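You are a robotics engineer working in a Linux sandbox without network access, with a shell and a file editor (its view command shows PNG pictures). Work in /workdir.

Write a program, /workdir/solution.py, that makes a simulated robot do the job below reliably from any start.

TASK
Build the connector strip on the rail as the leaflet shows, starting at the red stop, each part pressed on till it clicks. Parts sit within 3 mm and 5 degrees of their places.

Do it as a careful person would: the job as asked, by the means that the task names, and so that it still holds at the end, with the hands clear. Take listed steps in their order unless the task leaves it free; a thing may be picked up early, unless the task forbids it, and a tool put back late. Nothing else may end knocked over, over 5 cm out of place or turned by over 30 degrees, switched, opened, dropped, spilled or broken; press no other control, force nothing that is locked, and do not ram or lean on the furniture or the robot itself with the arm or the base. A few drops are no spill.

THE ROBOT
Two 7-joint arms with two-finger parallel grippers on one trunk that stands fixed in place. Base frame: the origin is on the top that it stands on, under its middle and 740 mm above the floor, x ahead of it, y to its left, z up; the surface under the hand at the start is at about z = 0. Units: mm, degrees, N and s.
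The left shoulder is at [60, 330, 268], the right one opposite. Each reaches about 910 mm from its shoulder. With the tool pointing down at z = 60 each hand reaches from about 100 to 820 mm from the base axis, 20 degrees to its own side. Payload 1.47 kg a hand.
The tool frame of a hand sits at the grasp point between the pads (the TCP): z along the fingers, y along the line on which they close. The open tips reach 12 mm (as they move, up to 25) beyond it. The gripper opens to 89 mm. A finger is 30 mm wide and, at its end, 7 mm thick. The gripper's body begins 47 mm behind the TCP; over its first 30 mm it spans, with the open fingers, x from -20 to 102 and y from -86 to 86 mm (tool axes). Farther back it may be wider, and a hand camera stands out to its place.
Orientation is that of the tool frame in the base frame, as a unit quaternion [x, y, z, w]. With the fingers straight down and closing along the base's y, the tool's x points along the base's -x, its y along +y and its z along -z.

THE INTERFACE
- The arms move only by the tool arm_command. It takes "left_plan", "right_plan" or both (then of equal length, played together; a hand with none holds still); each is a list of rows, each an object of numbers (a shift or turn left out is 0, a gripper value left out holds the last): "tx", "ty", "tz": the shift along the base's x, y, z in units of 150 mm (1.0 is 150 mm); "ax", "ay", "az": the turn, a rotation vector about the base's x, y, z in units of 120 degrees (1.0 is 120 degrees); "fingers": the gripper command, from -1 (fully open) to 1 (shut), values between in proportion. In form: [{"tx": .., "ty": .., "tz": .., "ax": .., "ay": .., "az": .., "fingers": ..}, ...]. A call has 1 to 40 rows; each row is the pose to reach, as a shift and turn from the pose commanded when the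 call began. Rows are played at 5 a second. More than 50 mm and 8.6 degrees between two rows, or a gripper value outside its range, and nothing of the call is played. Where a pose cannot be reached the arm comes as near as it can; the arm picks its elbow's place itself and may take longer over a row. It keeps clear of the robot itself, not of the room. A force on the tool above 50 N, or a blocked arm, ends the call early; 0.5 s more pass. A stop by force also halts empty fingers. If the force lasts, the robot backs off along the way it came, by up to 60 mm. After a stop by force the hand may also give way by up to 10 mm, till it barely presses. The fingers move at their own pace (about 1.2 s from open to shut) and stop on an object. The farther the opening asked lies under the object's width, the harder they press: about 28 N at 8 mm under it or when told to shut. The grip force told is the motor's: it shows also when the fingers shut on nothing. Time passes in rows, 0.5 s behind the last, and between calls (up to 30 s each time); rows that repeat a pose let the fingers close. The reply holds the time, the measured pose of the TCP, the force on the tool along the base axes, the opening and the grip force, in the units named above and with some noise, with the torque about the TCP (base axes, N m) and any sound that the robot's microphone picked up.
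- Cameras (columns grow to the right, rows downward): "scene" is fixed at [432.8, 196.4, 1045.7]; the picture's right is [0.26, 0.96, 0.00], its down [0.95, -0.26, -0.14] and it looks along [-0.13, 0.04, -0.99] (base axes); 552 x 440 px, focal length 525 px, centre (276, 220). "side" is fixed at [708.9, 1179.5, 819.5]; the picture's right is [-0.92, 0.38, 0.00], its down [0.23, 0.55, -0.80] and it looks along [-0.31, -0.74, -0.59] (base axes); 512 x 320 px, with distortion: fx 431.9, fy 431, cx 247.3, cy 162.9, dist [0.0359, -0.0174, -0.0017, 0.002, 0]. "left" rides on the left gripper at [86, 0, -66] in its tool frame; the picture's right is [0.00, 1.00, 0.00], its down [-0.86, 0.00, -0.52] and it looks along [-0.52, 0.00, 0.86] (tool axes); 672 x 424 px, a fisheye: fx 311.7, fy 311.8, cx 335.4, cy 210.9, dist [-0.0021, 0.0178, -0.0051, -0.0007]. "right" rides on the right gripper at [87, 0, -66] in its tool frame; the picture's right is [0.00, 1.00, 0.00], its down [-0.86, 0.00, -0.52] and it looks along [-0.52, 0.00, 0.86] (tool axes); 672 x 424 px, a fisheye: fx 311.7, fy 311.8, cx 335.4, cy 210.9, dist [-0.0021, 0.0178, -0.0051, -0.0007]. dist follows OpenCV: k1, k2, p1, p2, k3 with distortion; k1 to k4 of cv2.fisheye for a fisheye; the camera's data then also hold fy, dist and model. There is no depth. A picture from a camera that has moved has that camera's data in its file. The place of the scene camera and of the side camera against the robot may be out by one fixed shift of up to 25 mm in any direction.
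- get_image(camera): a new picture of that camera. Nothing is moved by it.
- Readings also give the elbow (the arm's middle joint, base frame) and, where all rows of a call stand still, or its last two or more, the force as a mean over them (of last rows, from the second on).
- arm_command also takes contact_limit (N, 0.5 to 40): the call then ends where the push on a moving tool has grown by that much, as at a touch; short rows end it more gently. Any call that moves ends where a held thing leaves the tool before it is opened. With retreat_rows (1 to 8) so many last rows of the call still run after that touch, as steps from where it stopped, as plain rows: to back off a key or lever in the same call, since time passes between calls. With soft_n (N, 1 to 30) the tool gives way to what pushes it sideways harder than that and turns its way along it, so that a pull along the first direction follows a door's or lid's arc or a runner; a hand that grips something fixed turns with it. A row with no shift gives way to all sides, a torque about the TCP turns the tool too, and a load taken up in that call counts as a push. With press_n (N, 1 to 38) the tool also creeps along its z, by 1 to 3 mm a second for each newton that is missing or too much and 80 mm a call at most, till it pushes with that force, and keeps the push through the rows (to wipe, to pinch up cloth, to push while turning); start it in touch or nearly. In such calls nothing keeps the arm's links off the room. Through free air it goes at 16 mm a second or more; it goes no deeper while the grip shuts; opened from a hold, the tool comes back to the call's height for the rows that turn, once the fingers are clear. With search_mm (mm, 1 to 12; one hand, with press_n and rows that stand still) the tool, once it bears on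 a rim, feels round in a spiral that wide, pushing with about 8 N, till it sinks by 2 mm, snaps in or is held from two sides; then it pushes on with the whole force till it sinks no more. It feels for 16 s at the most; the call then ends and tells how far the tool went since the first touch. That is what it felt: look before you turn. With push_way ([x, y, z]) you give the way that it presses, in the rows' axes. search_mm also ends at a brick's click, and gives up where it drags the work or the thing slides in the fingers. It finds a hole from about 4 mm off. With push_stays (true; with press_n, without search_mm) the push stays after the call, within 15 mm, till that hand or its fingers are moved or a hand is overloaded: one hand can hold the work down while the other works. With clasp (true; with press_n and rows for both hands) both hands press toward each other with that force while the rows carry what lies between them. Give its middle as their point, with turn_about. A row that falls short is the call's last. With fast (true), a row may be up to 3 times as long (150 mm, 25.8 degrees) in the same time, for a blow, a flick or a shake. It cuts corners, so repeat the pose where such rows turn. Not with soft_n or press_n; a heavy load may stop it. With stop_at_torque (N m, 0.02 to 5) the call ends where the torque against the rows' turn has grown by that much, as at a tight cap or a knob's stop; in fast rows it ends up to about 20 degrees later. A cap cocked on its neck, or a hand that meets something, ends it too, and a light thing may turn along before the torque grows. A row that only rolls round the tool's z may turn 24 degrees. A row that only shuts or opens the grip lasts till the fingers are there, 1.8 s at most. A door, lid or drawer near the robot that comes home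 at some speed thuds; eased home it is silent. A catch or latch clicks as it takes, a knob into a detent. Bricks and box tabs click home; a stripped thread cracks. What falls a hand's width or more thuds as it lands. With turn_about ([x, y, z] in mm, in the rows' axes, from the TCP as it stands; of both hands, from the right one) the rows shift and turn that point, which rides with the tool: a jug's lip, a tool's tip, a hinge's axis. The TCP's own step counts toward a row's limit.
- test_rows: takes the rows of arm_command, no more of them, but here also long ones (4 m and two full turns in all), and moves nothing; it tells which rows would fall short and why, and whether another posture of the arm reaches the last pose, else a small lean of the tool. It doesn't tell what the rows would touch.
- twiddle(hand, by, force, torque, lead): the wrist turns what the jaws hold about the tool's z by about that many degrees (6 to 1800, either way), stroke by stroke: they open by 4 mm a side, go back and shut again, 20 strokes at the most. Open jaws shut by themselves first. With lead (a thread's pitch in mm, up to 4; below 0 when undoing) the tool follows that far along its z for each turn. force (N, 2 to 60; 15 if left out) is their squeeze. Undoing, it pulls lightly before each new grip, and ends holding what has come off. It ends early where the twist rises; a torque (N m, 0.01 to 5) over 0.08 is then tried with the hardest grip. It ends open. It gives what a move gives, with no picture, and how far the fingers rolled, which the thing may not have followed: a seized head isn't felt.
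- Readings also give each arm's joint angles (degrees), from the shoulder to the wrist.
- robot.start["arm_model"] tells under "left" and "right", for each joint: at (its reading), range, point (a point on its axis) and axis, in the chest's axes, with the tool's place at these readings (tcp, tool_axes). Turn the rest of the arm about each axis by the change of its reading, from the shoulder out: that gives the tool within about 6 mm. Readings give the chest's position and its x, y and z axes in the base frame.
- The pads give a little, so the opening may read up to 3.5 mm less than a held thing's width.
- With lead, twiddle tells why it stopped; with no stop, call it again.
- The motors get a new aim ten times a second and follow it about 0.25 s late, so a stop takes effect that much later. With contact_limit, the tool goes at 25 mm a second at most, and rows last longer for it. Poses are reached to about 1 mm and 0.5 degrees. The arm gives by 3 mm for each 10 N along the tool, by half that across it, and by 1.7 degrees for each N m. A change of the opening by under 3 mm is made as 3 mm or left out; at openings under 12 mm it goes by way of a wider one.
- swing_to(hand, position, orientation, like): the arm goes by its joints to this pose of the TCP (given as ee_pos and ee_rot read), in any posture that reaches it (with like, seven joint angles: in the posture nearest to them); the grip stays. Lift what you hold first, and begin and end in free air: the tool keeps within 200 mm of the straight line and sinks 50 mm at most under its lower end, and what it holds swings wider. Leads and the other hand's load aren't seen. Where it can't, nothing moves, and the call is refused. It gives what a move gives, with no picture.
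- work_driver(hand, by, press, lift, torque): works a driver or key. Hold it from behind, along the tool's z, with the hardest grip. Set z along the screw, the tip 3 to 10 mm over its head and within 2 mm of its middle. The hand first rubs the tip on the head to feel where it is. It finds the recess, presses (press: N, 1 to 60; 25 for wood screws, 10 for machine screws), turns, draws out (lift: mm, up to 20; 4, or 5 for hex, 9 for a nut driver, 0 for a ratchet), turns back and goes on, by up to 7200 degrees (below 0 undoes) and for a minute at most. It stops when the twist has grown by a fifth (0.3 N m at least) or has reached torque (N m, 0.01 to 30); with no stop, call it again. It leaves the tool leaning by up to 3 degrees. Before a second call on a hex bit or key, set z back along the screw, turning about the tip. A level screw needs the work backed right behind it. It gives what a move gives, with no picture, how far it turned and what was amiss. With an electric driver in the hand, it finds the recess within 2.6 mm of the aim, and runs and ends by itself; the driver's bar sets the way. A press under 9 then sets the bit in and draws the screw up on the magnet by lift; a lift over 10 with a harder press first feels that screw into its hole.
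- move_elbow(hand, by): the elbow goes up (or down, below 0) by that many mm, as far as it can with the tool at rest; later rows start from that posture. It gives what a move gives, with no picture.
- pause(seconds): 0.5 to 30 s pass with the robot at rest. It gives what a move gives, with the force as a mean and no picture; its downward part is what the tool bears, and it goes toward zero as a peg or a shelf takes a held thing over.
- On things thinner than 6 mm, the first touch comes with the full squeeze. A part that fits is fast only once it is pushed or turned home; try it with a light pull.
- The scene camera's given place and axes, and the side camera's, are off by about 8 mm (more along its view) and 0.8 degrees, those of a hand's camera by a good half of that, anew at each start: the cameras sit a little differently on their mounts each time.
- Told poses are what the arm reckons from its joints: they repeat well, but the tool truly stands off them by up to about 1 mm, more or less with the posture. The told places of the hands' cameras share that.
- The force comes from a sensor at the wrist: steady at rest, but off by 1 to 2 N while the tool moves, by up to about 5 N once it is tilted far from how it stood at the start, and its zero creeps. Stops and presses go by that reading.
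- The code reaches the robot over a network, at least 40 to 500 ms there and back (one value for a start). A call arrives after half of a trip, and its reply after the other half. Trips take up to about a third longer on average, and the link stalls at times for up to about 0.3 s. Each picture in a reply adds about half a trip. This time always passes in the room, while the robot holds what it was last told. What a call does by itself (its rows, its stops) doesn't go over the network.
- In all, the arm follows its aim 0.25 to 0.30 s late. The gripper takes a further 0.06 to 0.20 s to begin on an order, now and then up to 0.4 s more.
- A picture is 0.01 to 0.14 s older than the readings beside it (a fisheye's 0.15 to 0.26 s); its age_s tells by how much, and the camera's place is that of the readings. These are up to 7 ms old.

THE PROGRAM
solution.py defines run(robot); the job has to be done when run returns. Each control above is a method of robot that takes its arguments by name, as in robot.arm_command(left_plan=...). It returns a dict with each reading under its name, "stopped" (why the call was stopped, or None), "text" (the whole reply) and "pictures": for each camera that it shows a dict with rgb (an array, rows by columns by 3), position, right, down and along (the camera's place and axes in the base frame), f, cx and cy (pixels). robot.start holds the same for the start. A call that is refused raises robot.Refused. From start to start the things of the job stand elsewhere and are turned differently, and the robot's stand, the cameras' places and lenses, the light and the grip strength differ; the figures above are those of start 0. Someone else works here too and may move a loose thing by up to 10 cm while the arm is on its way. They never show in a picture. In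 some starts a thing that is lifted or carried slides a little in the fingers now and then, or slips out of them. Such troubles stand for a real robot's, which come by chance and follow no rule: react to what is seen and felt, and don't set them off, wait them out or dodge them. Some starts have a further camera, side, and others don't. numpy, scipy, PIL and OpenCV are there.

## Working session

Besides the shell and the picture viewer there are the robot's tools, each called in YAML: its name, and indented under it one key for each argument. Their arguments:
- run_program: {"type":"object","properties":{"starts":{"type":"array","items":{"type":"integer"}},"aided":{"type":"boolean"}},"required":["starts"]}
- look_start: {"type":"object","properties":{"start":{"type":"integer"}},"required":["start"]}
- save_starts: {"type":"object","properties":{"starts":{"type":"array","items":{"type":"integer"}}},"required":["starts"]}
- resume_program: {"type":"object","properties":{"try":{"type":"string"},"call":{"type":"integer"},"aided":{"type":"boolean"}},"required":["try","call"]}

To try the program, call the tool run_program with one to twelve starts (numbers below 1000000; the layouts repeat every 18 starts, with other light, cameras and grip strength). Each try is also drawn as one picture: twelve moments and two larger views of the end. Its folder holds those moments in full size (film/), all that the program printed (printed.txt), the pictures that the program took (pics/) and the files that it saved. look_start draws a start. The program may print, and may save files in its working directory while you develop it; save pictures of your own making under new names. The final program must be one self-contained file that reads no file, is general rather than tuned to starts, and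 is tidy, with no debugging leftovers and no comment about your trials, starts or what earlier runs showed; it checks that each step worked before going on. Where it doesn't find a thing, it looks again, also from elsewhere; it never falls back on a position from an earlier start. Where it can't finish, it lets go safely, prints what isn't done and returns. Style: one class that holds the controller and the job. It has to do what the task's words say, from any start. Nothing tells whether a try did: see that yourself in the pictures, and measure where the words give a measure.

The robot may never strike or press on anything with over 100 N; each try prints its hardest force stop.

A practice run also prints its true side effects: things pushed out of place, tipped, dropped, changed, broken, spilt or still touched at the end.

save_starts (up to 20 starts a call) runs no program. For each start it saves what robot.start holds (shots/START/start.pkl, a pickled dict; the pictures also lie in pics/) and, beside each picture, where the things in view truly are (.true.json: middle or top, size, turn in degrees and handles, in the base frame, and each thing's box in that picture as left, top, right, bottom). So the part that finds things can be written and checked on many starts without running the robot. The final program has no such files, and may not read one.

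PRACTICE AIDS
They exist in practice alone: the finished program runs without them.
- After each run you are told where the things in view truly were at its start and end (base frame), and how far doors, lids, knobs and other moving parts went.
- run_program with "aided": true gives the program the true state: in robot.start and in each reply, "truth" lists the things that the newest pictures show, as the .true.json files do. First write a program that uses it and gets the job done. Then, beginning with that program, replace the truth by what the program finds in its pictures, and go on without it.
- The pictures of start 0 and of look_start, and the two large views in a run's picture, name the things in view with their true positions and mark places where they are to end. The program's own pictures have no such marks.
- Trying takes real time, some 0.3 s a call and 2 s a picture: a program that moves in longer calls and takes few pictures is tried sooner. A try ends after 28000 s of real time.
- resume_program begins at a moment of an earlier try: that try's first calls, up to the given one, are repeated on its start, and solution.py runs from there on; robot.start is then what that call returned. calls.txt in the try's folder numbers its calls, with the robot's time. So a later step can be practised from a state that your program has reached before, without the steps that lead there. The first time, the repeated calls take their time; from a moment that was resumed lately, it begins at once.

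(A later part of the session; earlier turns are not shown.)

```bash
cd /workdir && cat src/20_vision.py
```

```text
# Colours as (log red/green, log blue/green), some also as they look under a sheen. Neutral is
# split by brightness into pale and black.
TINTS = {"mat": [(-1.05, -0.25)], "pale": [(0, 0)], "blue": [(-1.0, 0.6), (-0.4, 0.5)],
         "green": [(-0.85, -1.2)], "yellow": [(0.1, -1.4)], "orange": [(0.7, -1.6), (0.65, -0.65)],
         "red": [(1.4, 0)]}
COLOURS = list(TINTS) + ["black", "hidden"]
HIDDEN = COLOURS.index("hidden")
# What else shows on a part beside its own colour: pins and labels.
ALSO = {"black": [], "pale": [], "blue": ["orange", "yellow"], "green": ["orange", "yellow"],
        "orange": ["yellow"], "red": ["orange", "yellow"]}


def make_view(picture, mount=np.eye(4)):
    """A picture with its camera, and for each pixel how much it looks like each colour."""
    told = shift(np.array(picture["position"], float))
    told[:3, :3] = Rotation.from_matrix(
        np.column_stack([picture["right"], picture["down"], picture["along"]])).as_matrix()
    rgb = np.asarray(picture["rgb"])[..., :3].astype(np.float32)
    logs = np.log(cv2.GaussianBlur(rgb, (0, 0), 0.6) + 8)
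    warm, cold = logs[..., 0] - logs[..., 1], logs[..., 2] - logs[..., 1]
    gaps = np.array([np.min([(warm - a) ** 2 + (cold - b) ** 2 for a, b in tints], 0)
                     for tints in TINTS.values()])
    shares = np.exp(np.maximum((gaps.min(0) - gaps) * 4, -30))
    shares /= shares.sum(0)
    mat = shares[0] > 0.9
    level = np.percentile(logs[..., 1][mat], 60) if mat.sum() > 500 else 4.7
    dark = 1 / (1 + np.exp((logs[..., 1] - level + np.array([0.95, 0.55])[:, None, None]) * 10))
    shares = np.concatenate([shares, (shares[:2] * dark).sum(0)[None]])
    shares[:2] *= 1 - dark
    view = Record(told=told, pose=told @ mount, rgb=rgb, shares=shares,
                  labels=shares.argmax(0).astype(np.uint8),
                  focal=np.array([picture["f"], picture.get("fy", picture["f"])], float),
                  centre=np.array([picture["cx"], picture["cy"]], float),
                  dist=np.r_[picture.get("dist", []), np.zeros(5)],
                  fisheye=picture.get("model") == "fisheye", screens=NOTHING, subtracted=False)
    view.labels[~in_picture(view, all_pixels(view), -1)] = HIDDEN
    return view


def project(view, points, pose=None):
    """Pixels of points in the base frame; far outside the picture for those behind the lens."""
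    pose = view.pose if pose is None else pose
    local = (points - pose[:3, 3]) @ pose[:3, :3]
    k, side = view.dist, np.hypot(local[..., 0], local[..., 1]) + 1e-9
    angle = np.arctan2(side, local[..., 2])
    if view.fisheye:
        square = angle ** 2
        radius = angle * (1 + square * (k[0] + square * (k[1] + square * (k[2] + square * k[3]))))
    else:
        radius = np.tan(np.minimum(angle, 0.8))
        radius = radius * (1 + radius ** 2 * (k[0] + radius ** 2 * k[1]))
    radius = np.where(angle < (1.4 if view.fisheye else 0.8), radius, 5.0)
    return view.centre + view.focal * local[..., :2] * (radius / side)[..., None]


def rays(view, pixels):
    """Unit directions in the base frame through pixels."""
    plane = (np.asarray(pixels, float) - view.centre) / view.focal
    seen, k = np.linalg.norm(plane, axis=-1) + 1e-9, view.dist
    true = seen
    for _ in range(3):
        square = true ** 2
        true = seen / (1 + square * (k[0] + square * (k[1] + view.fisheye * square * (k[2] + square * k[3]))))
    angle = true if view.fisheye else np.arctan(true)
    local = np.concatenate([plane * (np.sin(angle) / seen)[..., None], np.cos(angle)[..., None]], -1)
    return local @ view.pose[:3, :3].T


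def on_level(view, pixels, height):
    """Where the rays through pixels come down to a height."""
    ways = rays(view, pixels)
    return view.pose[:3, 3] + ways * ((height - view.pose[2, 3]) / np.minimum(ways[..., 2], -0.02))[..., None]


def in_picture(view, pixels, border=2):
    inside = ((pixels > border) & (pixels < np.array(view.labels.shape[::-1]) - 1 - border)).all(-1)
    return inside & (np.linalg.norm((pixels - view.centre) / view.focal, axis=-1) < 1.02)


def labels_at(view, points):
    pixels = project(view, points)
    inside = in_picture(view, pixels)
    pixels = np.rint(pixels * inside[..., None]).astype(int)
    return np.where(inside, view.labels[pixels[..., 1], pixels[..., 0]], HIDDEN)


def sample(image, pixels):
    pixels = pixels.astype(np.float32)
    return cv2.remap(image, pixels[..., 0], pixels[..., 1], cv2.INTER_LINEAR,
                     borderMode=cv2.BORDER_REPLICATE)


def blocked(eye, points, things, margin=0.0):
    """Whether the line from the eye to each point passes through one of the solids."""
    ways = (np.reshape(points, (-1, 3)) - eye).T.astype(np.float32)
    hit = np.zeros(ways.shape[1], bool)
    for thing in things:
        into, half, radius = thing[:12].reshape(3, 4), thing[12:15, None], thing[15]
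        index = np.flatnonzero(~hit)
        start = (into[:, :3] @ eye + into[:, 3]).astype(np.float32)[:, None]
        way = into[:, :3] @ ways[:, index] + 1e-9
        middle, span = -start / way, (half + radius + margin) / np.abs(way)
        enter, leave = np.maximum((middle - span).max(0), 0), np.minimum((middle + span).min(0), 1)
        inside = enter < leave
        index, way, at = index[inside], way[:, inside], (enter + leave)[inside] / 2
        if radius:
            for _ in range(3):
                core = np.clip(start + way * at, -half, half)
                at = np.clip(((core - start) * way).sum(0) / (way * way).sum(0), 0, 1)
            index = index[np.linalg.norm(start + way * at - core, axis=0) < radius + margin]
        hit[index] = True
    return hit.reshape(np.shape(points)[:-1])


def hide(view, things, colours=None, margin=0.0, unless=NOTHING):
    """Marks what shows the solids instead of the bench as hidden, in these colours or in all."""
    chosen = [COLOURS.index(name) for name in colours or COLOURS[1:-1]]
    rows, columns = np.nonzero(np.isin(view.labels, chosen))
    points = on_level(view, np.column_stack([columns, rows]), 0)
    hit = blocked(view.pose[:3, 3], points, things, margin) & ~blocked(view.pose[:3, 3], points, unless)
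    view.labels[rows[hit], columns[hit]] = HIDDEN


def discount(view, things, cover, weights, least, colour):
    """Counts a fixture's own pale tone, as it shows beside what covers it, as another colour.
    What stands out from that tone, by a weighted sum of the logarithms of red, green and blue,
    is left pale."""
    pale, other, eye = COLOURS.index("pale"), COLOURS.index(colour), view.pose[:3, 3]
    pixels = np.argwhere(np.isin(view.labels, (pale, COLOURS.index("black"))))[:, ::-1]
    pixels = pixels[blocked(eye, on_level(view, pixels, 0), things, 2)]
    (columns, rows), bare = pixels.T, ~blocked(eye, on_level(view, pixels, 0), cover, 2)
    if bare.sum() > 200:
        tones = np.log(cv2.GaussianBlur(view.rgb, (0, 0), 1.0)[rows, columns] + 8) @ weights
        own = np.clip(1.25 - 0.75 * (tones - np.percentile(tones[bare], 45)) / least, 0, 1)
        moved = np.outer((1, -1), own * view.shares[pale, rows, columns])
        view.shares[[[other], [pale]], rows, columns] += moved
        view.labels[rows, columns] = view.shares[:, rows, columns].argmax(0)


def all_pixels(view):
    return np.moveaxis(np.indices(view.labels.shape)[::-1], 0, -1)


def subtract(view, earlier):
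    """Counts as mat whatever looks as it did in an earlier view from about the same place."""
    warped = sample(earlier.rgb, project(earlier, on_level(view, all_pixels(view), 15)))
    now, before = (np.log(cv2.GaussianBlur(rgb, (0, 0), 0.8) + 20) for rgb in (view.rgb, warped))
    change = np.maximum(now - cv2.dilate(before, None), cv2.erode(before, None) - now).max(2)
    changed = cv2.morphologyEx((change > 0.05).astype(np.uint8), cv2.MORPH_OPEN, None)
    changed = cv2.morphologyEx(changed, cv2.MORPH_CLOSE, None, iterations=5)
    same = cv2.dilate(changed, None) == 0
    view.shares[:, same] = np.eye(HIDDEN)[:, :1]
    view.labels[same], view.subtracted = 0, True


def patch(x0, x1, y0, y1, z, spacing):
    """Points spread over a level rectangle."""
    xs, ys = (np.linspace(a, b, int((b - a) / spacing) + 1 + (b > a)) for a, b in ((x0, x1), (y0, y1)))
    return np.array([(x, y, z) for x in xs for y in ys], float)


def rim(x0, x1, y0, y1, z, out, spacing):
    """Points along a level rectangle's edge, by out outside of it."""
    sides = [(x0, x1, y0 - out, y0 - out), (x0, x1, y1 + out, y1 + out),
             (x0 - out, x0 - out, y0, y1), (x1 + out, x1 + out, y0, y1)]
    return np.vstack([patch(*side, z, spacing) for side in sides])


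def looks_of_fixtures():
    """For each fixture: groups of points on and round it, and the colours that they show."""
    neutral, face = ("pale", "black"), turn("x", 90 - LEAFLET_LEAN)
    print_colours = [name for name in COLOURS[1:-1]]
    return {
        "rail": [(rim(*PLATE[:4], 6, -3, 30), neutral), (rim(*PLATE[:4], 0, 6, 30), ("mat",)),
                 (patch(-82, -73, -16, 16, 37, 12), ("red",)),
                 (patch(-70, 70, -38, -38, 6, 20), ("pale",)),
                 (patch(-60, 85, 33, 33, 6, 20), ("black",))],
        "holder": [(rim(*HOLDER[:4], 17, -3, 25), ("pale", "orange")),
                   (rim(*HOLDER[:4], 8, 12, 25), ("mat",)),
                   (patch(-70, 90, -20, 20, 17, 20), ("pale",))],
        "leaflet": [(carry(face, patch(-190, 190, 25, 280, 0, 65)), print_colours),
                    (carry(face, patch(-200, 200, 7, 7, 0, 30)), ("pale",)),
                    (carry(face, patch(-203, 203, 10, 120, 0, 28)[np.r_[:5, -5:0]]), ("pale",)),
                    (patch(-200, 200, -8, -8, 0, 30), ("mat",)),
                    (carry(face, patch(-220, 220, 5, 45, 0, 12)[np.r_[:5, -5:0]]), ("mat",))]}


def locate(views, groups, around, spread, random):
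    """The level pose near a guess at which a fixture's points best show their colours, and
    the share of them that do. The spread is in x, y and degrees of the guess's frame."""
    points = np.vstack([group for group, _ in groups])
    table = np.vstack([np.tile([(name in colours) - 0.7 * (name not in colours) for name in COLOURS],
                               (len(group), 1)) / len(group) / len(groups) for group, colours in groups])
    table[:, HIDDEN] = 0

    def poses(rows):
        stack = np.tile(np.eye(4), (len(rows), 1, 1))
        stack[:, :3, :3], stack[:, :2, 3] = rotations(UP, np.radians(rows[:, 2])), rows[:, :2]
        return around @ stack

    def scores(rows):
        total = seen = 0
        for view in views:
            labels = labels_at(view, carry(poses(rows), points))
            total = total + table[np.arange(len(points)), labels]
            seen = seen + (labels != HIDDEN)
        return (total / np.maximum(seen, 1)).sum(1)

    rows = random.uniform(-1, 1, (int(np.clip(np.prod(spread) / 1200, 1500, 40000)), 3)) * spread
    for size in (14, 9, 6, 4, 2.5, 1.5, 1):
        marks = np.concatenate([scores(rows[at:at + 2000]) for at in range(0, len(rows), 2000)])
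        best = rows[np.argsort(-marks)[:int(8 + size * 6)]]
        rows = np.vstack([best, np.repeat(best, 14, 0)
                          + random.normal(0, size, (14 * len(best), 3)) * (1, 1, 0.5)])
    return poses(np.median(best, 0)[None])[0], marks.max()


MARK_PITCH = 0.25


def mark_grid(half_x, half_y):
    """Points of a level plane round its origin, as fine as marks are sought."""
    xs, ys = (np.arange(-count, count + 1) * MARK_PITCH
              for count in np.rint(np.array([half_x, half_y]) / MARK_PITCH))
    return np.stack([*np.meshgrid(xs, ys), np.zeros((len(ys), len(xs)))], -1)


def screw_mark():
    radius = np.linalg.norm(mark_grid(7, 7), axis=-1)
    return (radius < 4.5) - 0.4 * (radius < 1.6)


def slot_mark(length, width):
    return -1.0 * (np.abs(mark_grid(length / 2 + 4, width / 2 + 4)) < (length / 2, width / 2, 1)).all(-1)


def find_mark(view, pose, mark, within):
    """The point of a plane, near its origin, at which a pattern of light and dark shows; or None."""
    half = np.array(mark.shape[::-1]) // 2
    grid = carry(pose, mark_grid(*(half * MARK_PITCH + within)))
    if not in_picture(view, project(view, pose[:3, 3]), 14):
        return None
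    match = cv2.matchTemplate(sample(view.rgb[..., 0], project(view, grid)),
                              cv2.GaussianBlur(mark.astype(np.float32), (0, 0), 2), cv2.TM_CCOEFF_NORMED)
    row, column = np.unravel_index(match.argmax(), match.shape)
    if match.max() < 0.7 or min(row, column) == 0 or max(row, column) == len(match) - 1:
        return None
    fine = [(a - c) / (a - 2 * b + c) / 2
            for a, b, c in (match[row, column - 1:column + 2], match[row - 1:row + 2, column])]
    return grid[row + half[1], column + half[0]] + pose[:3, :2] @ fine * MARK_PITCH


def find_slots(view, holder):
    """The holder's exact pose from its empty slots, or None."""
    for pose in (holder, holder @ turn("z", 180)):
        slots = [SHAPES[kind].slot for kind in ("red bridge", "blue bridge", "marker tag")]
        found = [(along, find_mark(view, pose @ shift(along, 0, SLOT_MOUTH), slot_mark(length, width), 12))
                 for along, length, width, *_ in slots]
        found = [(along, point) for along, point in found if point is not None]
        if len(found) >= 2:
            alongs, points = map(np.array, zip(*found))
            way = np.polyfit(alongs, points, 1)[0]
            if abs(np.linalg.norm(way) - 1) < 0.025:
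                way /= np.linalg.norm(way)
                return frame(way, UP, points.mean(0) - way * alongs.mean() - UP * SLOT_MOUTH)
    return None


def nudge(values):
    """The pose of a small shift (mm) and turn (degrees)."""
    pose = shift(np.asarray(values[:3], float))
    pose[:3, :3] = Rotation.from_rotvec(values[3:], degrees=True).as_matrix()
    return pose


def find_fingers(views, tool, mount):
    """Points on the outline of the open fingers, at the last view's tool pose; the pixels at
    which they show, dark in every view; and the outline's normals there."""
    view, steps = views[-1], np.arange(-9, 12, 0.25)
    image = np.max([other.rgb.sum(2) for other in views], 0).astype(np.float32)
    found = []
    for first, last, out in np.vstack([FINGER_EDGES, FINGER_EDGES * (1, -1, 1)]):
        points = np.linspace(first, last, 4)
        pixels, outer = project(view, carry(tool, [points, points + out]), view.told @ mount)
        normals = np.gradient(pixels, axis=0)[:, ::-1] * (1, -1)
        normals *= (np.sign(((outer - pixels) * normals).sum(1)) / np.linalg.norm(normals, axis=1))[:, None]
        profiles = sample(image, pixels[:, None] + steps[:, None] * normals[:, None])
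        for point, pixel, normal, profile in zip(carry(tool, points), pixels, normals, profiles):
            at = np.convolve(np.diff(np.log(profile + 60)), np.ones(5), "same").argmax()
            near = np.s_[max(at - 7, 0):at + 8]
            rises = np.maximum(np.diff(profile)[near], 1e-6)
            found.append((point, pixel + normal * (rises @ (steps[:-1][near] + 0.125)) / rises.sum(), normal))
    return map(np.array, zip(*found))


def adjust_mount(views, tool, rail, random):
    """The camera's offset on its mount and the rail's pose that fit the plate's screws and the
    fingers in all views; also the number of screws that were used and their mean miss in pixels."""
    guesses = [locate([view], looks_of_fixtures()["rail"], rail, (25, 25, 5), random)[0] for view in views]
    values, fingers = np.zeros(10), None

    def poses(values):
        return nudge(values[:6]), rail @ nudge(np.r_[values[6:9], 0, 0, values[9]])

    def misses(values):
        mount, plate = poses(values)
        screws = carry(plate, PLATE_SCREWS)
        rows = [project(view, screws[at], view.told @ mount) - pixel for view, at, pixel in seen]
        if fingers:
            points, pixels, normals = fingers
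            rows.append(((project(views[-1], points, views[-1].told @ mount) - pixels) * normals).sum(1))
        return np.concatenate(rows + [values[:6] / (20, 20, 20, 4, 4, 4), [plate[2, 3]]])

    for within in (9, 3):
        seen = [(view, at, find_mark(view, guess @ shift(screw), screw_mark(), within))
                for view, guess in zip(views, guesses) for at, screw in enumerate(PLATE_SCREWS)]
        seen = [(view, at, project(view, point)) for view, at, point in seen if point is not None]
        if len(seen) < 10:
            return np.eye(4), rail, 0, 0.0
        values = least_squares(misses, values, loss="cauchy").x
        guesses = [view.pose @ np.linalg.inv(view.told @ poses(values)[0]) @ poses(values)[1] for view in views]
    for loss in ("soft_l1", "cauchy"):
        fingers = list(find_fingers(views, tool, poses(values)[0]))
        result = least_squares(misses, values, loss=loss)
        values = result.x
    errors = np.linalg.norm(result.fun[:2 * len(seen)].reshape(-1, 2), axis=1)
    return *poses(values), (errors < 3).sum(), np.minimum(errors, 3).mean()


def edge_points(boxes):
    """Points along the boxes' edges, and the normals of the two faces that meet there."""
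    rows = []
    for box in np.reshape(boxes, (-1, 3, 2)):
        for along, first_end, second_end in itertools.product(range(3), (0, 1), (0, 1)):
            first, second = (along + 1) % 3, (along + 2) % 3
            low, high = box[along]
            for at in np.linspace(low + 1, high - 1, int((high - low) / 2)):
                row = np.zeros((3, 3))
                row[0, [along, first, second]] = at, box[first, first_end], box[second, second_end]
                row[1, first], row[2, second] = 2 * first_end - 1, 2 * second_end - 1
                rows.append(row)
    return np.swapaxes(rows, 0, 1)


EDGES = {kind: edge_points(form.boxes) for kind, form in SHAPES.items()}


def outline(view, kind, pose):
    """Points of the part on its outline in this view, and the outward normals in the picture."""
    points, first, second = EDGES[kind]
    eye = carry(np.linalg.inv(pose), view.pose[:3, 3])
    toward = eye - points
    edge = ((toward * first).sum(1) > 0) != ((toward * second).sum(1) > 0)
    points, toward, along = points[edge], toward[edge], np.cross(first, second)[edge]
    out = np.cross(along, toward)
    out *= (np.sign((out * (first + second)[edge]).sum(1)) / np.linalg.norm(out, axis=1))[:, None]
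    keep = ~blocked(eye, eye + 2 * (points + 0.8 * out - eye), solids(SHAPES[kind].boxes))
    pixels = project(view, carry(pose, points))
    keep &= in_picture(view, pixels, 4)
    keep &= ~blocked(view.pose[:3, 3], carry(pose, points + 0.8 * out), view.screens)
    tangents = (project(view, carry(pose, points + along)) - pixels)[:, ::-1] * (1, -1)
    outward = ((project(view, carry(pose, points + out)) - pixels) * tangents).sum(1)
    normals = tangents * (np.sign(outward) / (np.linalg.norm(tangents, axis=1) + 1e-9))[:, None]
    return points[keep], normals[keep]


def own_colours(kind):
    colour = SHAPES[kind].colour
    return [COLOURS.index(name) for name in [colour] + ALSO[colour]]


def likeness(view, kind):
    """A picture that falls off across the outline of a part of this kind."""
    light = np.log(cv2.GaussianBlur(view.rgb[..., 1], (0, 0), 0.6) + 20)
    if SHAPES[kind].colour == "black":
        return -1.5 * light
    own = 0.7 * view.shares[own_colours(kind)].sum(0) + 0.5 * (1 - view.shares[0])
    return 0.5 * own + 2.5 * light if kind == "tag's top" else own


def fit(views, kind, pose, freedom, axes=np.eye(4), reach=6.0):
    """Moves a part's outline onto the edges of its colour. The freedom says how far it may be
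    off along and about the given axes (mm, degrees), the reach how far edges are sought (mm).
    Returns the pose and the share of the outline that lies on an edge."""
    pivot = frame(axes[:3, 0], axes[:3, 2], carry(pose, (0, 0, SHAPES[kind].height / 2)))
    within = np.linalg.inv(pivot) @ pose
    images = [likeness(view, kind) for view in views]
    values, support = np.zeros(7), 0.0
    prior = np.diag(1 / np.maximum(np.r_[freedom, 0.5], 1e-3) ** 2)
    for window in reach * np.array([1, 1, 0.7, 0.5, 0.35, 0.25, 0.2, 0.2]):
        poses = [pivot @ nudge(values[:6] + 0.1 * step) @ within for step in np.eye(7)[:, :6]]
        slopes, misses, weights = [], [], []
        for view, image in zip(views, images):
            points, normals = outline(view, kind, poses[6])
            if len(points) < 8:
                continue
            pixels = project(view, carry(np.array(poses), points))
            scale = view.focal[0] / np.linalg.norm(pivot[:3, 3] - view.pose[:3, 3])
            limit = max(2.0, window * scale)
            steps = np.arange(-np.ceil(limit) - 2, np.ceil(limit) + 2.1, 0.5)
            profile = sample(image, pixels[6][:, None] + steps[:, None] * normals[:, None])
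            drops = sum(profile[:, 4 - at:-4 - at] - np.roll(profile, -at, 1)[:, 4:-4]
                        for at in (1, 2, 3, 4)) / 4
            best = (drops * np.exp(-0.5 * (steps[4:-4] / limit) ** 2)).argmax(1)
            near = best[:, None] + np.arange(9)
            falls = np.maximum(-np.diff(np.take_along_axis(profile, near, 1)), 0) + 1e-6
            misses.append((falls * (steps[near[:, :-1]] + 0.25)).sum(1) / falls.sum(1) - values[6])
            slopes.append(np.column_stack([((pixels[:6] - pixels[6]) * normals).sum(2).T / 0.1,
                                           np.ones(len(points))]))
            strong = np.clip(drops[np.arange(len(best)), best] * 2.5 - 0.5, 0, 1)
            weights.append(strong / (1 + (misses[-1] / (0.4 * limit)) ** 2) ** 2)
        if not slopes:
            return pose, 0.0
        slopes, misses, weights = np.vstack(slopes), np.hstack(misses), np.hstack(weights)
        support = np.mean((weights > 0.15) & (np.abs(misses) < 1.2))
        weighted = slopes.T * weights * 0.5
        values += np.linalg.solve(weighted @ slopes + prior, weighted @ misses - prior @ values)
    return pivot @ nudge(values[:6]) @ within, support


def fit_resting(views, kind, pose):
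    """Fits a part as it can slide and turn on what it rests on."""
    if kind == "marker tag" and pose[2, 2] > 0.99:
        return max((fit(views, "tag's top", pose @ shift(0, off), (3, 3, 0, 0, 0, 4), reach=3)
                    for off in (0, -1.5, 1.5)), key=lambda result: result[1])
    return fit(views, kind, pose, (5, 5, 0, 0, 0, 8))


def silhouette(view, kind, pose, origin=(0, 0), size=None):
    """The part's mask in the picture, or in a window of it."""
    mask = np.zeros(size or view.labels.shape, np.uint8)
    for pixels in project(view, carry(pose, corners(SHAPES[kind].boxes))):
        cv2.fillConvexPoly(mask, cv2.convexHull(np.rint((pixels - origin) * 8).astype(np.int32)),
                           1, shift=3)
    return mask > 0


def resting_poses(kind):
    """How a part can lie or stand on the bench, with its middle over the origin: flat first."""
    form = SHAPES[kind]
    turns = [turn("x", 90), turn("y", 90), turn("x", 180)]
    turns += [np.eye(4)] * (form.slot is None)
    poses = []
    for pose in turns:
        points = carry(pose, corners(form.boxes).reshape(-1, 3))
        middle = (points.min(0) + points.max(0)) / 2
        poses.append(shift(-middle[0], -middle[1], -points[:, 2].min()) @ pose)
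    return poses


def loose_part(kind, pose, mark=1.0, reach=0.0):
    """A part that is not home yet: how well it was seen, and from how far unless its pose is sure."""
    return Record(kind=kind, pose=pose, mark=mark, reach=reach or 150.0, inspected=not reach, vetted=False)


def middle_of(part):
    return carry(part.pose, (0, 0, SHAPES[part.kind].height / 2))


def come_to_rest(kind, pose):
    """A measured pose, made square with the bench if it nearly is, and not sunk into it."""
    middle, up = shift(carry(pose, (0, 0, SHAPES[kind].height / 2))), pose[2, :3]
    face = np.abs(up).argmax()
    if abs(up[face]) > 0.998:
        tilt = np.degrees(np.cross(pose[:3, face] * np.sign(up[face]), UP))
        pose = middle @ nudge(np.r_[0, 0, 0, tilt]) @ np.linalg.inv(middle) @ pose
    lowest = carry(pose, corners(SHAPES[kind].boxes))[..., 2].min()
    return shift(0, 0, -lowest * (lowest < 2)) @ pose


def window_on(view, blob, margin):
    """The part of a view round a blob of pixels."""
    rows, columns = np.nonzero(blob)
    origin = np.maximum([columns.min() - margin, rows.min() - margin], 0)
    box = np.s_[origin[1]:rows.max() + margin, origin[0]:columns.max() + margin]
    return Record(view=view, origin=origin, blob=blob[box], shown=view.labels[box] != HIDDEN,
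                  centre=np.array([columns.mean(), rows.mean()]))


def overlap(window, kind, pose):
    """How well a part at this pose covers the window's blob, from 0 to 1."""
    mask = silhouette(window.view, kind, pose, window.origin, window.blob.shape)
    common, shown = np.count_nonzero(mask & window.blob), np.count_nonzero(mask & window.shown)
    return common / (np.count_nonzero(window.blob) - common + 0.7 * shown + 0.3 * np.count_nonzero(mask))


def match_blob(window, kinds):
    """The kind and resting pose that best explain a blob, with a mark from 0 to 1."""
    view, guesses = window.view, []
    for kind in kinds:
        for way, rest in enumerate(resting_poses(kind)):
            spot = on_level(view, window.centre, carry(rest, (0, 0, SHAPES[kind].height / 2))[2])
            for yaw in range(0, 180 if way > 1 else 360, 15):
                pose = shift(*spot[:2]) @ turn("z", yaw) @ rest
                mask = silhouette(view, kind, pose, window.origin, window.blob.shape) & window.shown
                if mask.any():
                    centre = np.argwhere(mask).mean(0)[::-1] + window.origin
                    pose = shift(spot - on_level(view, centre, spot[2])) @ pose
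                    guesses.append((overlap(window, kind, pose) - 0.03 * (way > 0), way, kind, pose))
    results = []
    for _, way, kind, pose in sorted(guesses, key=lambda guess: -guess[0])[:6]:
        pose, support = fit([view], kind, pose, (8, 8, 0, 0, 0, 15))
        mark = 0.65 * overlap(window, kind, pose) + 0.35 * support - 0.03 * (way > 0)
        results.append(Record(kind=kind, pose=pose, mark=mark))
    return max(results, key=lambda part: part.mark, default=None)


def meeting_point(windows):
    """The point nearest to the lines of sight through the blobs' centres."""
    ways = np.array([rays(window.view, window.centre) for window in windows])
    across = np.eye(3) - ways[:, :, None] * ways[:, None]
    eyes = np.array([window.view.pose[:3, 3] for window in windows])
    return np.linalg.lstsq(across.sum(0), np.einsum("nab,nb->a", across, eyes), rcond=None)[0]


def match_windows(windows, kinds, guesses, random):
    """The kind and pose, however it leans, that best explain a blob seen from several sides."""
    def covering(kind, pose):
        return Record(kind=kind, pose=pose, mark=np.mean([overlap(each, kind, pose) for each in windows]))

    centre = meeting_point(windows)
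    turns = Rotation.from_quat(random.normal(size=(800, 4))).as_rotvec(degrees=True)
    tumbled = [covering(kind, nudge(np.r_[centre, angles]) @ shift(0, 0, -SHAPES[kind].height / 2))
               for kind in kinds for angles in turns]
    results = [covering(guess.kind, guess.pose) for guess in guesses]
    for part in results + sorted(tumbled, key=lambda part: -part.mark)[:10]:
        for size in np.geomspace(5, 1, 70):
            middle = shift(middle_of(part))
            moved = middle @ nudge(random.normal(0, size, 6) * (1, 1, 1, 2.5, 2.5, 2.5)) @ np.linalg.inv(middle)
            part = max(part, covering(part.kind, moved @ part.pose), key=lambda part: part.mark)
        results.append(part)
    views = [window.view for window in windows]
    for part in results:
        pose, support = fit(views, part.kind, part.pose, (5, 5, 5, 12, 12, 12), reach=4)
        part.pose, part.mark = pose, 0.6 * covering(part.kind, pose).mark + 0.4 * support
    return max(results, key=lambda part: part.mark)
```

```bash
cd /workdir && cat src/25_grips.py src/30_class.py
```

```text
def seating_grips(kind):
    """The upright grips with which a part is pressed home, with the camera on either side.
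    The fingers keep off the neighbour, which is toward the part's -y, or a bridge's -x."""
    form = SHAPES[kind]
    beside = (0, 16.6 - form.thickness / 2)
    if "bridge" in kind:
        across, width, spot = (1, 0, 0), form.thickness, (max(0, 17.5 - form.width / 2), 0, 15.5)
    elif kind == "partition plate":
        across, width, spot = (0, 1, 0), form.width, (0, 0, 42)
    elif kind == "marker tag":
        across, width, spot = (0, 1, 0), form.width, (*beside, 15.5)
    else:
        across, width, spot = (0, 1, 0), 2 * form.boxes[1, 1], (*beside, form.boxes[1, 4] + 1.3)
    return [Record(tool=frame(side * np.array(across), -UP, spot) @ shift(0, 0, -tip_reach(width)),
                   width=width, cost=0.0) for side in (1, -1)]


def handling_grips(kind):
    """Grips on a part's edges that keep the fingers just off the bench when it lies on its -y
    face. Those that lean toward its head also let it be stood up."""
    form = SHAPES[kind]
    body, half = form.boxes[0], form.thickness / 2
    pinned = form.slot is not None and kind != "partition plate"
    low = 0 if pinned else body[4]
    choices = [(turn("x", -lean) @ frame((0, side, 0), -UP), 0, form.width, lean)
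               for lean in (20, 25, 30, 45, 60, 75, 90, 105, 120, 135) for side in (1, -1)]
    choices += [(turn("z", tilt) @ frame((side, 0, 0), (0, -1, 0)), 2, form.height - low, 90 - abs(tilt))
                for tilt in (0, 15, -15, 30, -30, 45, -45) for side in (1, -1)]
    grips = []
    for (tool, axis, width, lean), lift in itertools.product(choices, (0, 3)):
        pad = carry(tool, patch(0, 22, -15, 15, 0, 1)[:, [1, 2, 0]] + (0, 0, tip_reach(width) - 22))
        place = np.array([0, min(1.6, 0.6 * half) + lift - half - pad[:, 1].min(), 0])
        touching = pad[pad[:, 1] + place[1] < half]
        if not len(touching):
            continue
        place[0] = -touching[:, 0].mean()
        place[2] = (body[4:].mean() - touching[:, 2].mean() if axis == 0 else (form.height + low) / 2)
        if axis == 0 and lean <= 60:
            place[2] = max(place[2], (8 if pinned else 14 if form.slot else 2.5) - pad[:, 2].min())
        area = (touching[:, 2] + place[2] < body[5]).sum() if axis == 0 else len(touching)
        if area > min(25, form.thickness * 2):
            stands = axis == 0 and lean < 90 and not lift and tool[1, 0] > 0
            grips.append(Record(tool=shift(place) @ tool, width=width, stands=stands,
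                                cost=0.3 * lift + (axis == 2) * 1.0 + 20 / area))
    return grips


def rescue_grips(kind, pose):
    """Grips across any two faces of a part, however it lies, that come down on it steeply."""
    boxes, down, grips = SHAPES[kind].boxes.reshape(-1, 3, 2), -pose[2, :3], []
    for axis in np.flatnonzero(np.abs(down) < 0.7):
        across = np.eye(3)[axis]
        plane = np.delete(np.eye(3), axis, 0)
        faces = [patch(*np.delete(box, axis, 0).ravel(), 0, 1.5)[:, :2] @ plane for box in boxes]
        ends = np.repeat(boxes[:, axis], [len(face) for face in faces], 0)
        plumb = down * (1 - across) / np.linalg.norm(down * (1 - across))
        for lean, side in itertools.product((0, 20, -20, 40, -40, 55, -55), (1, -1)):
            way = carry(turn(across, lean), plumb)
            tool = frame(np.cross(side * across, way), way)
            x, _, z = (np.vstack(faces) @ tool[:3, :3]).T
            for aside, depth in itertools.product(x.mean() + np.array([0, 9, -9, 18, -18]), (3, 6, 10, 15, 21)):
                beside = np.abs(x - aside) < 15
                if not beside.any():
                    continue
                tips = z[beside].min() + depth
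                touched = ends[beside & (z < tips)]
                low, high = touched.min(), touched.max()
                area = min((touched[:, 0] == low).sum(), (touched[:, 1] == high).sum())
                if area >= 8:
                    grip = shift(across * (low + high) / 2) @ tool @ shift(aside, 0, tips - tip_reach(high - low))
                    grips.append(Record(tool=grip, width=high - low, cost=40 / area + abs(lean) / 30 + (axis == 1)))
    return grips


Setback = RuntimeError  # a step went wrong; the job goes on from a new look


class StripBuilder:
    """The controller of both arms and the job."""

    def __init__(self, robot):
        self.robot = robot
        self.now = robot.start
        chest = np.array(robot.start["chest position"], float)
        self.arms = {hand: make_arm(robot.start["arm_model"][hand], chest, side)
                     for hand, side in zip(HANDS, (-1, 1))}
        self.random = np.random.default_rng(0)
        self.mounts, self.rail_by_hand, self.parking = {}, {}, {}
        self.trails = {hand: [] for hand in HANDS}  # the rows of joints that each arm came by
        self.refused = {hand: [] for hand in HANDS}  # those that it could not take
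        self.shunned = {hand: [] for hand in HANDS}  # those from which a grip or put failed
        self.rail = self.leaflet = self.held = self.working = None
        self.holder = None  # in the rail's frame
        self.backdrops = {}  # for each hand: rows of joints, and how the rail looked from there
        self.loose, self.good_places, self.dismissed = [], [], []
        self.done = self.popped = 0  # steps, and parts that were heard to come off again
        self.surveyed = self.clicked = False

    # Readings

    def pose(self, hand):
        pose = shift(np.array(self.now[hand + "_ee_pos"], float))
        pose[:3, :3] = Rotation.from_quat(self.now[hand + "_ee_rot"]).as_matrix()
        return pose

    def joints(self, hand):
        return np.radians(self.now[hand + "_joint angles"])

    def opening(self, hand):
        return self.now[hand + "_opening"]

    def force(self, hand):
        return np.array(self.now[hand + "_wrist_force"], float)

    # The room

    def trunk(self):
        """The mast between the arms and the column under each shoulder."""
        things = [solids([(0, 0, 0, 0, 0, 30), (0, 0, 0, 0, 30, 90)], radius=(52, 38)),
                  solids([(-105, 70, -28, 28, 80, 128)], radius=6),
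                  solids([(0, 0, 0, 0, 0, 900)], shift(0, 0, 115) @ turn("y", -14.6), 30)]
        for arm in self.arms.values():
            things.append(solids([(0, 0, 0, 0, 0, 150), (0, 0, 0, 0, -10, 8), (-75, 0, 0, 0, 20, 50)],
                                 shift(*arm.shoulder[:2]), (56, 65, 28)))
        return np.vstack(things)

    def furniture(self):
        """What stands round the bench top, and the leaflet; room for it while it is not found."""
        if self.rail is None:
            return NOTHING
        return np.vstack([solids(SURROUNDINGS, self.rail),
                          solids([(-360, 330, 170, 470, 0, 275)], self.rail) if self.leaflet is None
                          else solids([LEAFLET], self.leaflet @ turn("x", -LEAFLET_LEAN))])

    def jigs(self):
        """The rail on its plate, with the stop, and the holder."""
        return np.vstack([solids([PLATE, RAIL, STOP], self.rail), NOTHING if self.holder is None
                          else solids([HOLDER, HOLDER_LUGS], self.rail @ self.holder)])

    def slot(self, kind):
        """The pose of a part that stands in its slot of the holder."""
        along, _, _, yaw, height = SHAPES[kind].slot
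        return self.rail @ self.holder @ shift(along, 0, height) @ turn("z", yaw)

    def seat(self, step):
        kind, along, height = STEPS[step]
        return self.rail @ shift(along, 0, height) @ turn("z", 0 if "bridge" in kind else -90)

    def strip(self, first=0, last=None):
        """The parts that are home, or those of some steps."""
        return np.vstack([NOTHING] + [solids(SHAPES[STEPS[step][0]].boxes, self.seat(step))
                                      for step in range(first, self.done if last is None else last)])

    def others(self, part):
        """The loose parts but one."""
        return np.vstack([NOTHING] + [solids(SHAPES[other.kind].boxes, other.pose)
                                      for other in self.loose if other is not part])

    def arm_solids(self, hand, margin, joints=None):
        joints = self.joints(hand) if joints is None else joints
        balls = self.arm_balls(hand, joints, self.opening(hand))[0]
        balls = balls[balls[:, 3] > 8]
        return solids(np.repeat(balls[:, :3], 2, axis=1), radius=balls[:, 3] + margin)

    def obstacles(self, hand, without=None, at_once=False):
        """Everything that this hand's arm has to keep off, now or once the other is parked."""
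        top, other = 0 if self.surveyed else 66, HANDS[hand == "left"]
        things = [solids([(-3000, 3000, -3000, 3000, -500, top), (-600, 250, -300, 300, 820, 2000)]),
                  self.furniture(), self.trunk(),
                  self.arm_solids(other, 15, None if at_once else self.parking[other][0])]
        if self.rail is not None:
            things += [self.jigs(), self.strip()]
        return np.vstack(things + [self.others(without)])

    def hand_balls(self, opening, held=None):
        balls = [BODY_BALLS, finger_balls(opening)]
        if held is not None:
            points = carry(held.pose, corners(SHAPES[held.kind].boxes).reshape(-1, 3))
            balls.append(np.column_stack([points, np.full(len(points), 2.0)]))
        return np.vstack(balls)

    def arm_balls(self, hand, joints, opening, held=None):
        """For each row of joints: the balls of the arm, then those of the hand."""
        arm, tool = self.arms[hand], self.hand_balls(opening, held)
        links = link_poses(arm, joints)
        riders = links[:, ARM_BALLS[:, 0].astype(int) - 1]
        centres = np.concatenate([
            np.einsum("nkab,kb->nka", riders[..., :3, :3], arm.balls) + riders[..., :3, 3],
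            carry(links[:, 6] @ arm.tool, tool[:, :3])], 1)
        radii = np.broadcast_to(np.r_[ARM_BALLS[:, 4], tool[:, 3]], centres.shape[:2])
        return np.concatenate([centres, radii[..., None]], 2)

    def hand_room(self, poses, opening, things):
        """The least gap between the hand and the things, at each tool pose."""
        balls = self.hand_balls(opening)
        return (distance(carry(poses, balls[:, :3]), things) - balls[:, 3]).min(-1)

    def arm_room(self, hand, joints, opening, things, held=None, links_only=False):
        """The least gap of the arm to the things and to itself, for each row of joints."""
        balls = self.arm_balls(hand, joints, opening, held)
        count, body = len(ARM_BALLS), len(BODY_BALLS)
        moving = balls[:, 3:count if links_only else None]
        gaps = distance(moving[..., :3], things) - moving[..., 3]
        gaps[:, :count - 3] -= 6

        def between(first, second):
            apart = np.linalg.norm(first[:, :, None, :3] - second[:, None, :, :3], axis=-1)
            return (apart - first[:, :, None, 3] - second[:, None, :, 3]).min((1, 2))

        front = balls[:, 15:][:, balls[0, 15:, 3] > 8]
        return np.minimum.reduce([gaps.min(1), between(balls[:, :8], front),
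                                  between(balls[:, 8:17], balls[:, count + 2:count + body]) + 10])

    # Planning

    def stations(self, hand, goals, away, opening, things, least=0.5):
        """The tool poses among the goals that this arm can come to in a straight line from
        the shift away: for each its index, its cost and the joints at the line's far end."""
        goals = np.array(goals).reshape(-1, 4, 4)
        away = np.broadcast_to(away, (len(goals), 3))
        index = np.arange(len(goals))
        for part in (0, 0.1, 0.25, 0.5, 1) if away.any() else (0,):
            poses = goals[index].copy()
            poses[:, :3, 3] += away[index] * part
            index = index[self.hand_room(poses, opening, things) > least]
        if not len(index):
            return []
        first, which = postures(self.arms[hand], goals[index], (0, -35, 35, -70, 70))
        index, joints, room = index[which], first, np.full(len(first), 40.0)
        for part in (0, 0.5, 1) if away.any() else (0,):
            if not len(index):
                return []
            poses = goals[index].copy()
            poses[:, :3, 3] += away[index] * part
            joints, reached = solve_joints(self.arms[hand], poses, joints)
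            room = np.minimum(room, self.arm_room(hand, joints, opening, things, links_only=True))
            keep = reached & within_limits(joints) & (room > 4)
            index, joints, first, room = index[keep], joints[keep], first[keep], room[keep]
        if not len(index):
            return []
        spare = np.minimum(np.minimum(first, joints) - JOINT_ROOM[:, 0],
                           JOINT_ROOM[:, 1] - np.maximum(first, joints)).min(1)
        sweep = np.abs(joints - first).max(1)
        costs = (0.5 * np.abs(first[:, 2]) + 0.4 * np.abs(first[:, 4]) + 4 * (first[:, 5] < 0) + 3 * sweep
                 + 0.25 * np.abs(joints - self.joints(hand)).max(1) * (hand == self.working)
                 + 5 * np.maximum(0, 0.25 - spare) + (40 - room) / 20)
        balls = self.arm_balls(hand, first, opening)[:, 17:]
        costs += np.maximum(0, 30 - (distance(balls[..., :3], self.trunk()) - balls[..., 3]).min(1)) / 8
        found, usable = {}, (sweep < 0.6) & ~is_among(joints, self.refused[hand]) & ~is_among(joints, self.shunned[hand])
        for row in np.argsort(costs):
            if usable[row] and index[row] not in found:
                found[index[row]] = Record(hand=hand, index=index[row], cost=costs[row],
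                                           joints=joints[row], pose=goals[index[row]],
                                           away=away[index[row]])
        return list(found.values())

    def route(self, hand, goal):
        """Rows of joints that lead to the goal in straight, free lines; None if there are none."""
        arm, start, things = self.arms[hand], self.joints(hand), self.obstacles(hand, at_once=True)

        def room(joints):
            return self.arm_room(hand, joints, self.opening(hand), things, self.held)

        pair = np.array([start, goal])
        ends = room(pair)
        if ends[1] < 0:
            return None

        def free(first, last):
            steps = int(np.abs(last - first) @ JOINT_SWEEP) + 3
            path = np.linspace(first, last, steps)
            needed = np.minimum.reduce([ends[0] - 2 + 40 * np.abs(path - start).max(1),
                                        ends[1] - 2 + 40 * np.abs(path - goal).max(1),
                                        np.full(steps, 18.0)])
            order = np.argsort(np.arange(steps) * 0.618 % 1)
            if is_among(path[np.abs(path - start).max(1) > 0.2], self.refused[hand]).any():
                return False
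            return all((room(path[rows]) > needed[rows]).all()
                       for rows in np.split(order, [10, 50]) if len(rows))

        def detours():
            yield []
            for rise in (50, 110, 200):
                lifted, reached = solve_joints(arm, shift(0, 0, rise) @ tool_poses(arm, pair), pair)
                lifted = np.where((reached & within_limits(lifted))[:, None], lifted, pair)
                yield from ([lifted.mean(0)], [lifted[0]], [lifted[1]], list(lifted))
            for lean, bend in TUCKS:
                tucked = [np.r_[row[0], np.radians([lean, 0, bend, 0, 180 - bend - lean]), row[6]]
                          for row in pair]
                yield from ([np.mean(tucked, 0)], tucked[:1], tucked[1:], tucked)

        for path in detours():
            if all(free(a, b) for a, b in zip([start] + path, path + [goal])):
                return path + [goal]
        back = [start]
        for row in self.trails[hand][:-9:-1]:
            if not free(back[-1], row):
                break
            back.append(row)
        path = self.explore(back, goal, free, lambda rows: rows[
            (room(rows) > 22) & faces_forward(arm, rows) & (tool_poses(arm, rows)[:, 2, 3] < 650)])
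        legs = []
        while path is not None and len(path) > 1:
            path = path[next(at for at in range(len(path) - 1, 0, -1)
                             if at == 1 or free(path[0], path[at])):]
            legs.append(path[0])
        return legs or None

    def explore(self, back, goal, free, clear):
        """Grows trees of free lines, from the way that the arm came and from the goal, till
        the two meet; the way along them."""
        trees = [[back[:count + 1] for count in range(len(back))], [[goal]]]
        for attempt in range(400):
            own, other = trees if attempt % 2 else trees[::-1]
            aim = self.random.uniform(*JOINT_ROOM.T) * (1, 0.5, 0.5, 1, 1, 1, 1)
            branch = min(own, key=lambda branch: np.abs(branch[-1] - aim) @ JOINT_SWEEP)
            steps = branch[-1] + (aim - branch[-1]) * self.random.uniform(0, 0.7, (24, 7))
            step = next((row for row in clear(steps)[:3] if free(branch[-1], row)), None)
            if step is not None:
                own.append(branch + [step])
                for meeting in sorted(other, key=lambda branch: np.abs(branch[-1] - step) @ JOINT_SWEEP)[:2]:
                    if free(step, meeting[-1]):
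                        way = own[-1] + meeting[::-1]
                        return way if attempt % 2 else way[::-1]
        return None

    # Motion

    def act(self, control, **arguments):
        """Calls a control that moves the robot; true if it ran to its end."""
        self.now = getattr(self.robot, control)(**arguments)
        heard = " ".join(line for line in self.now["text"].splitlines() if line.startswith("heard"))
        self.clicked |= "snap" in heard or "click" in heard
        self.popped += "pop" in heard
        if self.held is not None and self.opening(self.working) < self.held.width - 5:
            self.held = None
            raise Setback("the part slipped out of the fingers")
        return not self.now["stopped"] and "out of reach" not in self.now["text"]

    def drive(self, hand, by, twist=np.zeros(3), step=25.0, opening=None, rest=0, **options):
        """Shifts and turns the tool's aim in a straight line."""
        count = int(np.clip(np.ceil(max(np.linalg.norm(by) / step, np.linalg.norm(twist) / 6)),
                            1, 40 - rest))
        rows = []
        for part in np.minimum(1, np.arange(1, count + rest + 1) / count):
            values = np.r_[by / 150, twist / 120] * part
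            rows.append(dict(zip(("tx", "ty", "tz", "ax", "ay", "az"), values.tolist())))
            if opening is not None:
                rows[-1]["fingers"] = float(np.clip(1 - 2 * opening / FULL_OPENING, -1, 1))
        return self.act("arm_command", **{hand + "_plan": rows}, **options)

    def move(self, hand, goal, step=25.0, **options):
        """Takes the tool in a straight line to a pose."""
        return self.drive(hand, *difference(self.pose(hand), goal), step, **options)

    def settle(self, hand, goal, within=0.35):
        """Corrects the tool's pose till it reads right."""
        for gain in (1, 0.8, 0.7, 0.6):
            by, twist = difference(self.pose(hand), goal)
            if np.linalg.norm(by * (1, 1, 0.4)) < within and np.linalg.norm(twist) < 1.5 * within:
                break
            self.drive(hand, gain * by, gain * twist, 10, rest=1)

    def set_fingers(self, hand, opening):
        self.drive(hand, np.zeros(3), opening=opening, rest=1)

    def swing(self, hand, goal):
        """Goes by the joints, by halves where the tool would stray from its line or the robot
        refuses; false if it refuses even a short way, or takes another posture."""
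        arm, start = self.arms[hand], self.joints(hand)
        poses = tool_poses(arm, np.linspace(start, goal, 9))
        line, sweep = poses[:, :3, 3], np.abs(goal - start).max()
        if (sweep < 2.3 and line[:, 2].min() > line[[0, -1], 2].min() - 30
                and np.linalg.norm(line - np.linspace(line[0], line[-1], 9), axis=1).max() < 110):
            try:
                arrived = self.act("swing_to", hand=hand, position=line[-1].tolist(),
                                   orientation=Rotation.from_matrix(poses[-1, :3, :3]).as_quat().tolist(),
                                   like=np.degrees(goal).tolist())
            except self.robot.Refused:
                if sweep < 0.45:
                    self.refused[hand].append(goal)
                    return False
            else:
                self.trails[hand].append(start)
                planned, actual = self.arm_balls(hand, [goal, self.joints(hand)], 0)
                if arrived and np.linalg.norm(planned - actual, axis=1).max() < 30:
                    return True
                self.refused[hand].append(goal)
                if not arrived:
                    raise Setback("the arm was stopped on its way")
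                return False
        return self.swing(hand, (start + goal) / 2) and self.swing(hand, goal)

    def travel(self, hand, goal):
        """Takes the arm to a row of joints round everything; false if it finds no way."""
        for _ in range(3):
            path = self.route(hand, goal)
            if path is None:
                break
            if all(self.swing(hand, joints) for joints in path):
                return True
        self.shunned[hand].append(goal)
        return False

    def choose_parking(self):
        """Ranks the postures in which each arm is least in the way of the other, among those
        that it can swing to freely from over the rail."""
        headings = np.arange(-150, 151, 15)
        rows = np.radians([[(heading, lean, 0, bend, 0, 180 - bend - lean, 0) for heading in headings]
                           for lean, bend in TUCKS])
        things, rows = np.vstack([self.furniture(), self.trunk()]), rows.reshape(-1, 7)
        for hand, other in zip(HANDS, HANDS[::-1]):
            room = self.arm_room(hand, rows, FULL_OPENING, things)
            balls = self.arm_balls(hand, rows, FULL_OPENING)[:, 3:len(ARM_BALLS) + 1, :3]
            spots = [self.arms[other].shoulder, *carry(self.rail, [(0, 80, 250), (0, 0, 450)])]
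            gaps = [np.linalg.norm(balls - spot, axis=2).min(1) for spot in spots]
            x, y, _ = carry(np.linalg.inv(self.rail), balls[:, -1]).T
            trespass = (y > BENCH[2] - 100) * np.maximum(0, np.abs(x) - BENCH[1] + 40)
            passage, home = room.reshape(len(TUCKS), -1).max(0), gaps[1][:len(headings)].argmin()
            passage = [passage[min(at, home):max(at, home) + 1].min() for at in range(len(headings))]
            costs = (10 * np.maximum(0, 66 - room) + 30 * np.maximum(0, 45 - np.tile(passage, len(TUCKS)))
                     + 3 * trespass - sum(gaps))
            self.parking[hand] = rows[np.argsort(costs)[:12]]

    def park(self, hand):
        """Takes the arm out of the way, to the best posture that there is a way to."""
        for rank, joints in enumerate(self.parking[hand]):
            if np.abs(joints - self.joints(hand)).max() < 0.15 or self.travel(hand, joints):
                self.parking[hand] = np.roll(self.parking[hand], -rank, 0)
                return
        raise Setback(f"the {hand} arm cannot get out of the way")

    def use(self, hand):
        """Makes this hand the working one; the other gets out of its way."""
        if self.working != hand:
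            self.park(HANDS[hand == "left"])
            self.working = hand
        if hand not in self.mounts:
            self.calibrate(hand)
        self.rail = self.rail_by_hand[hand]
```

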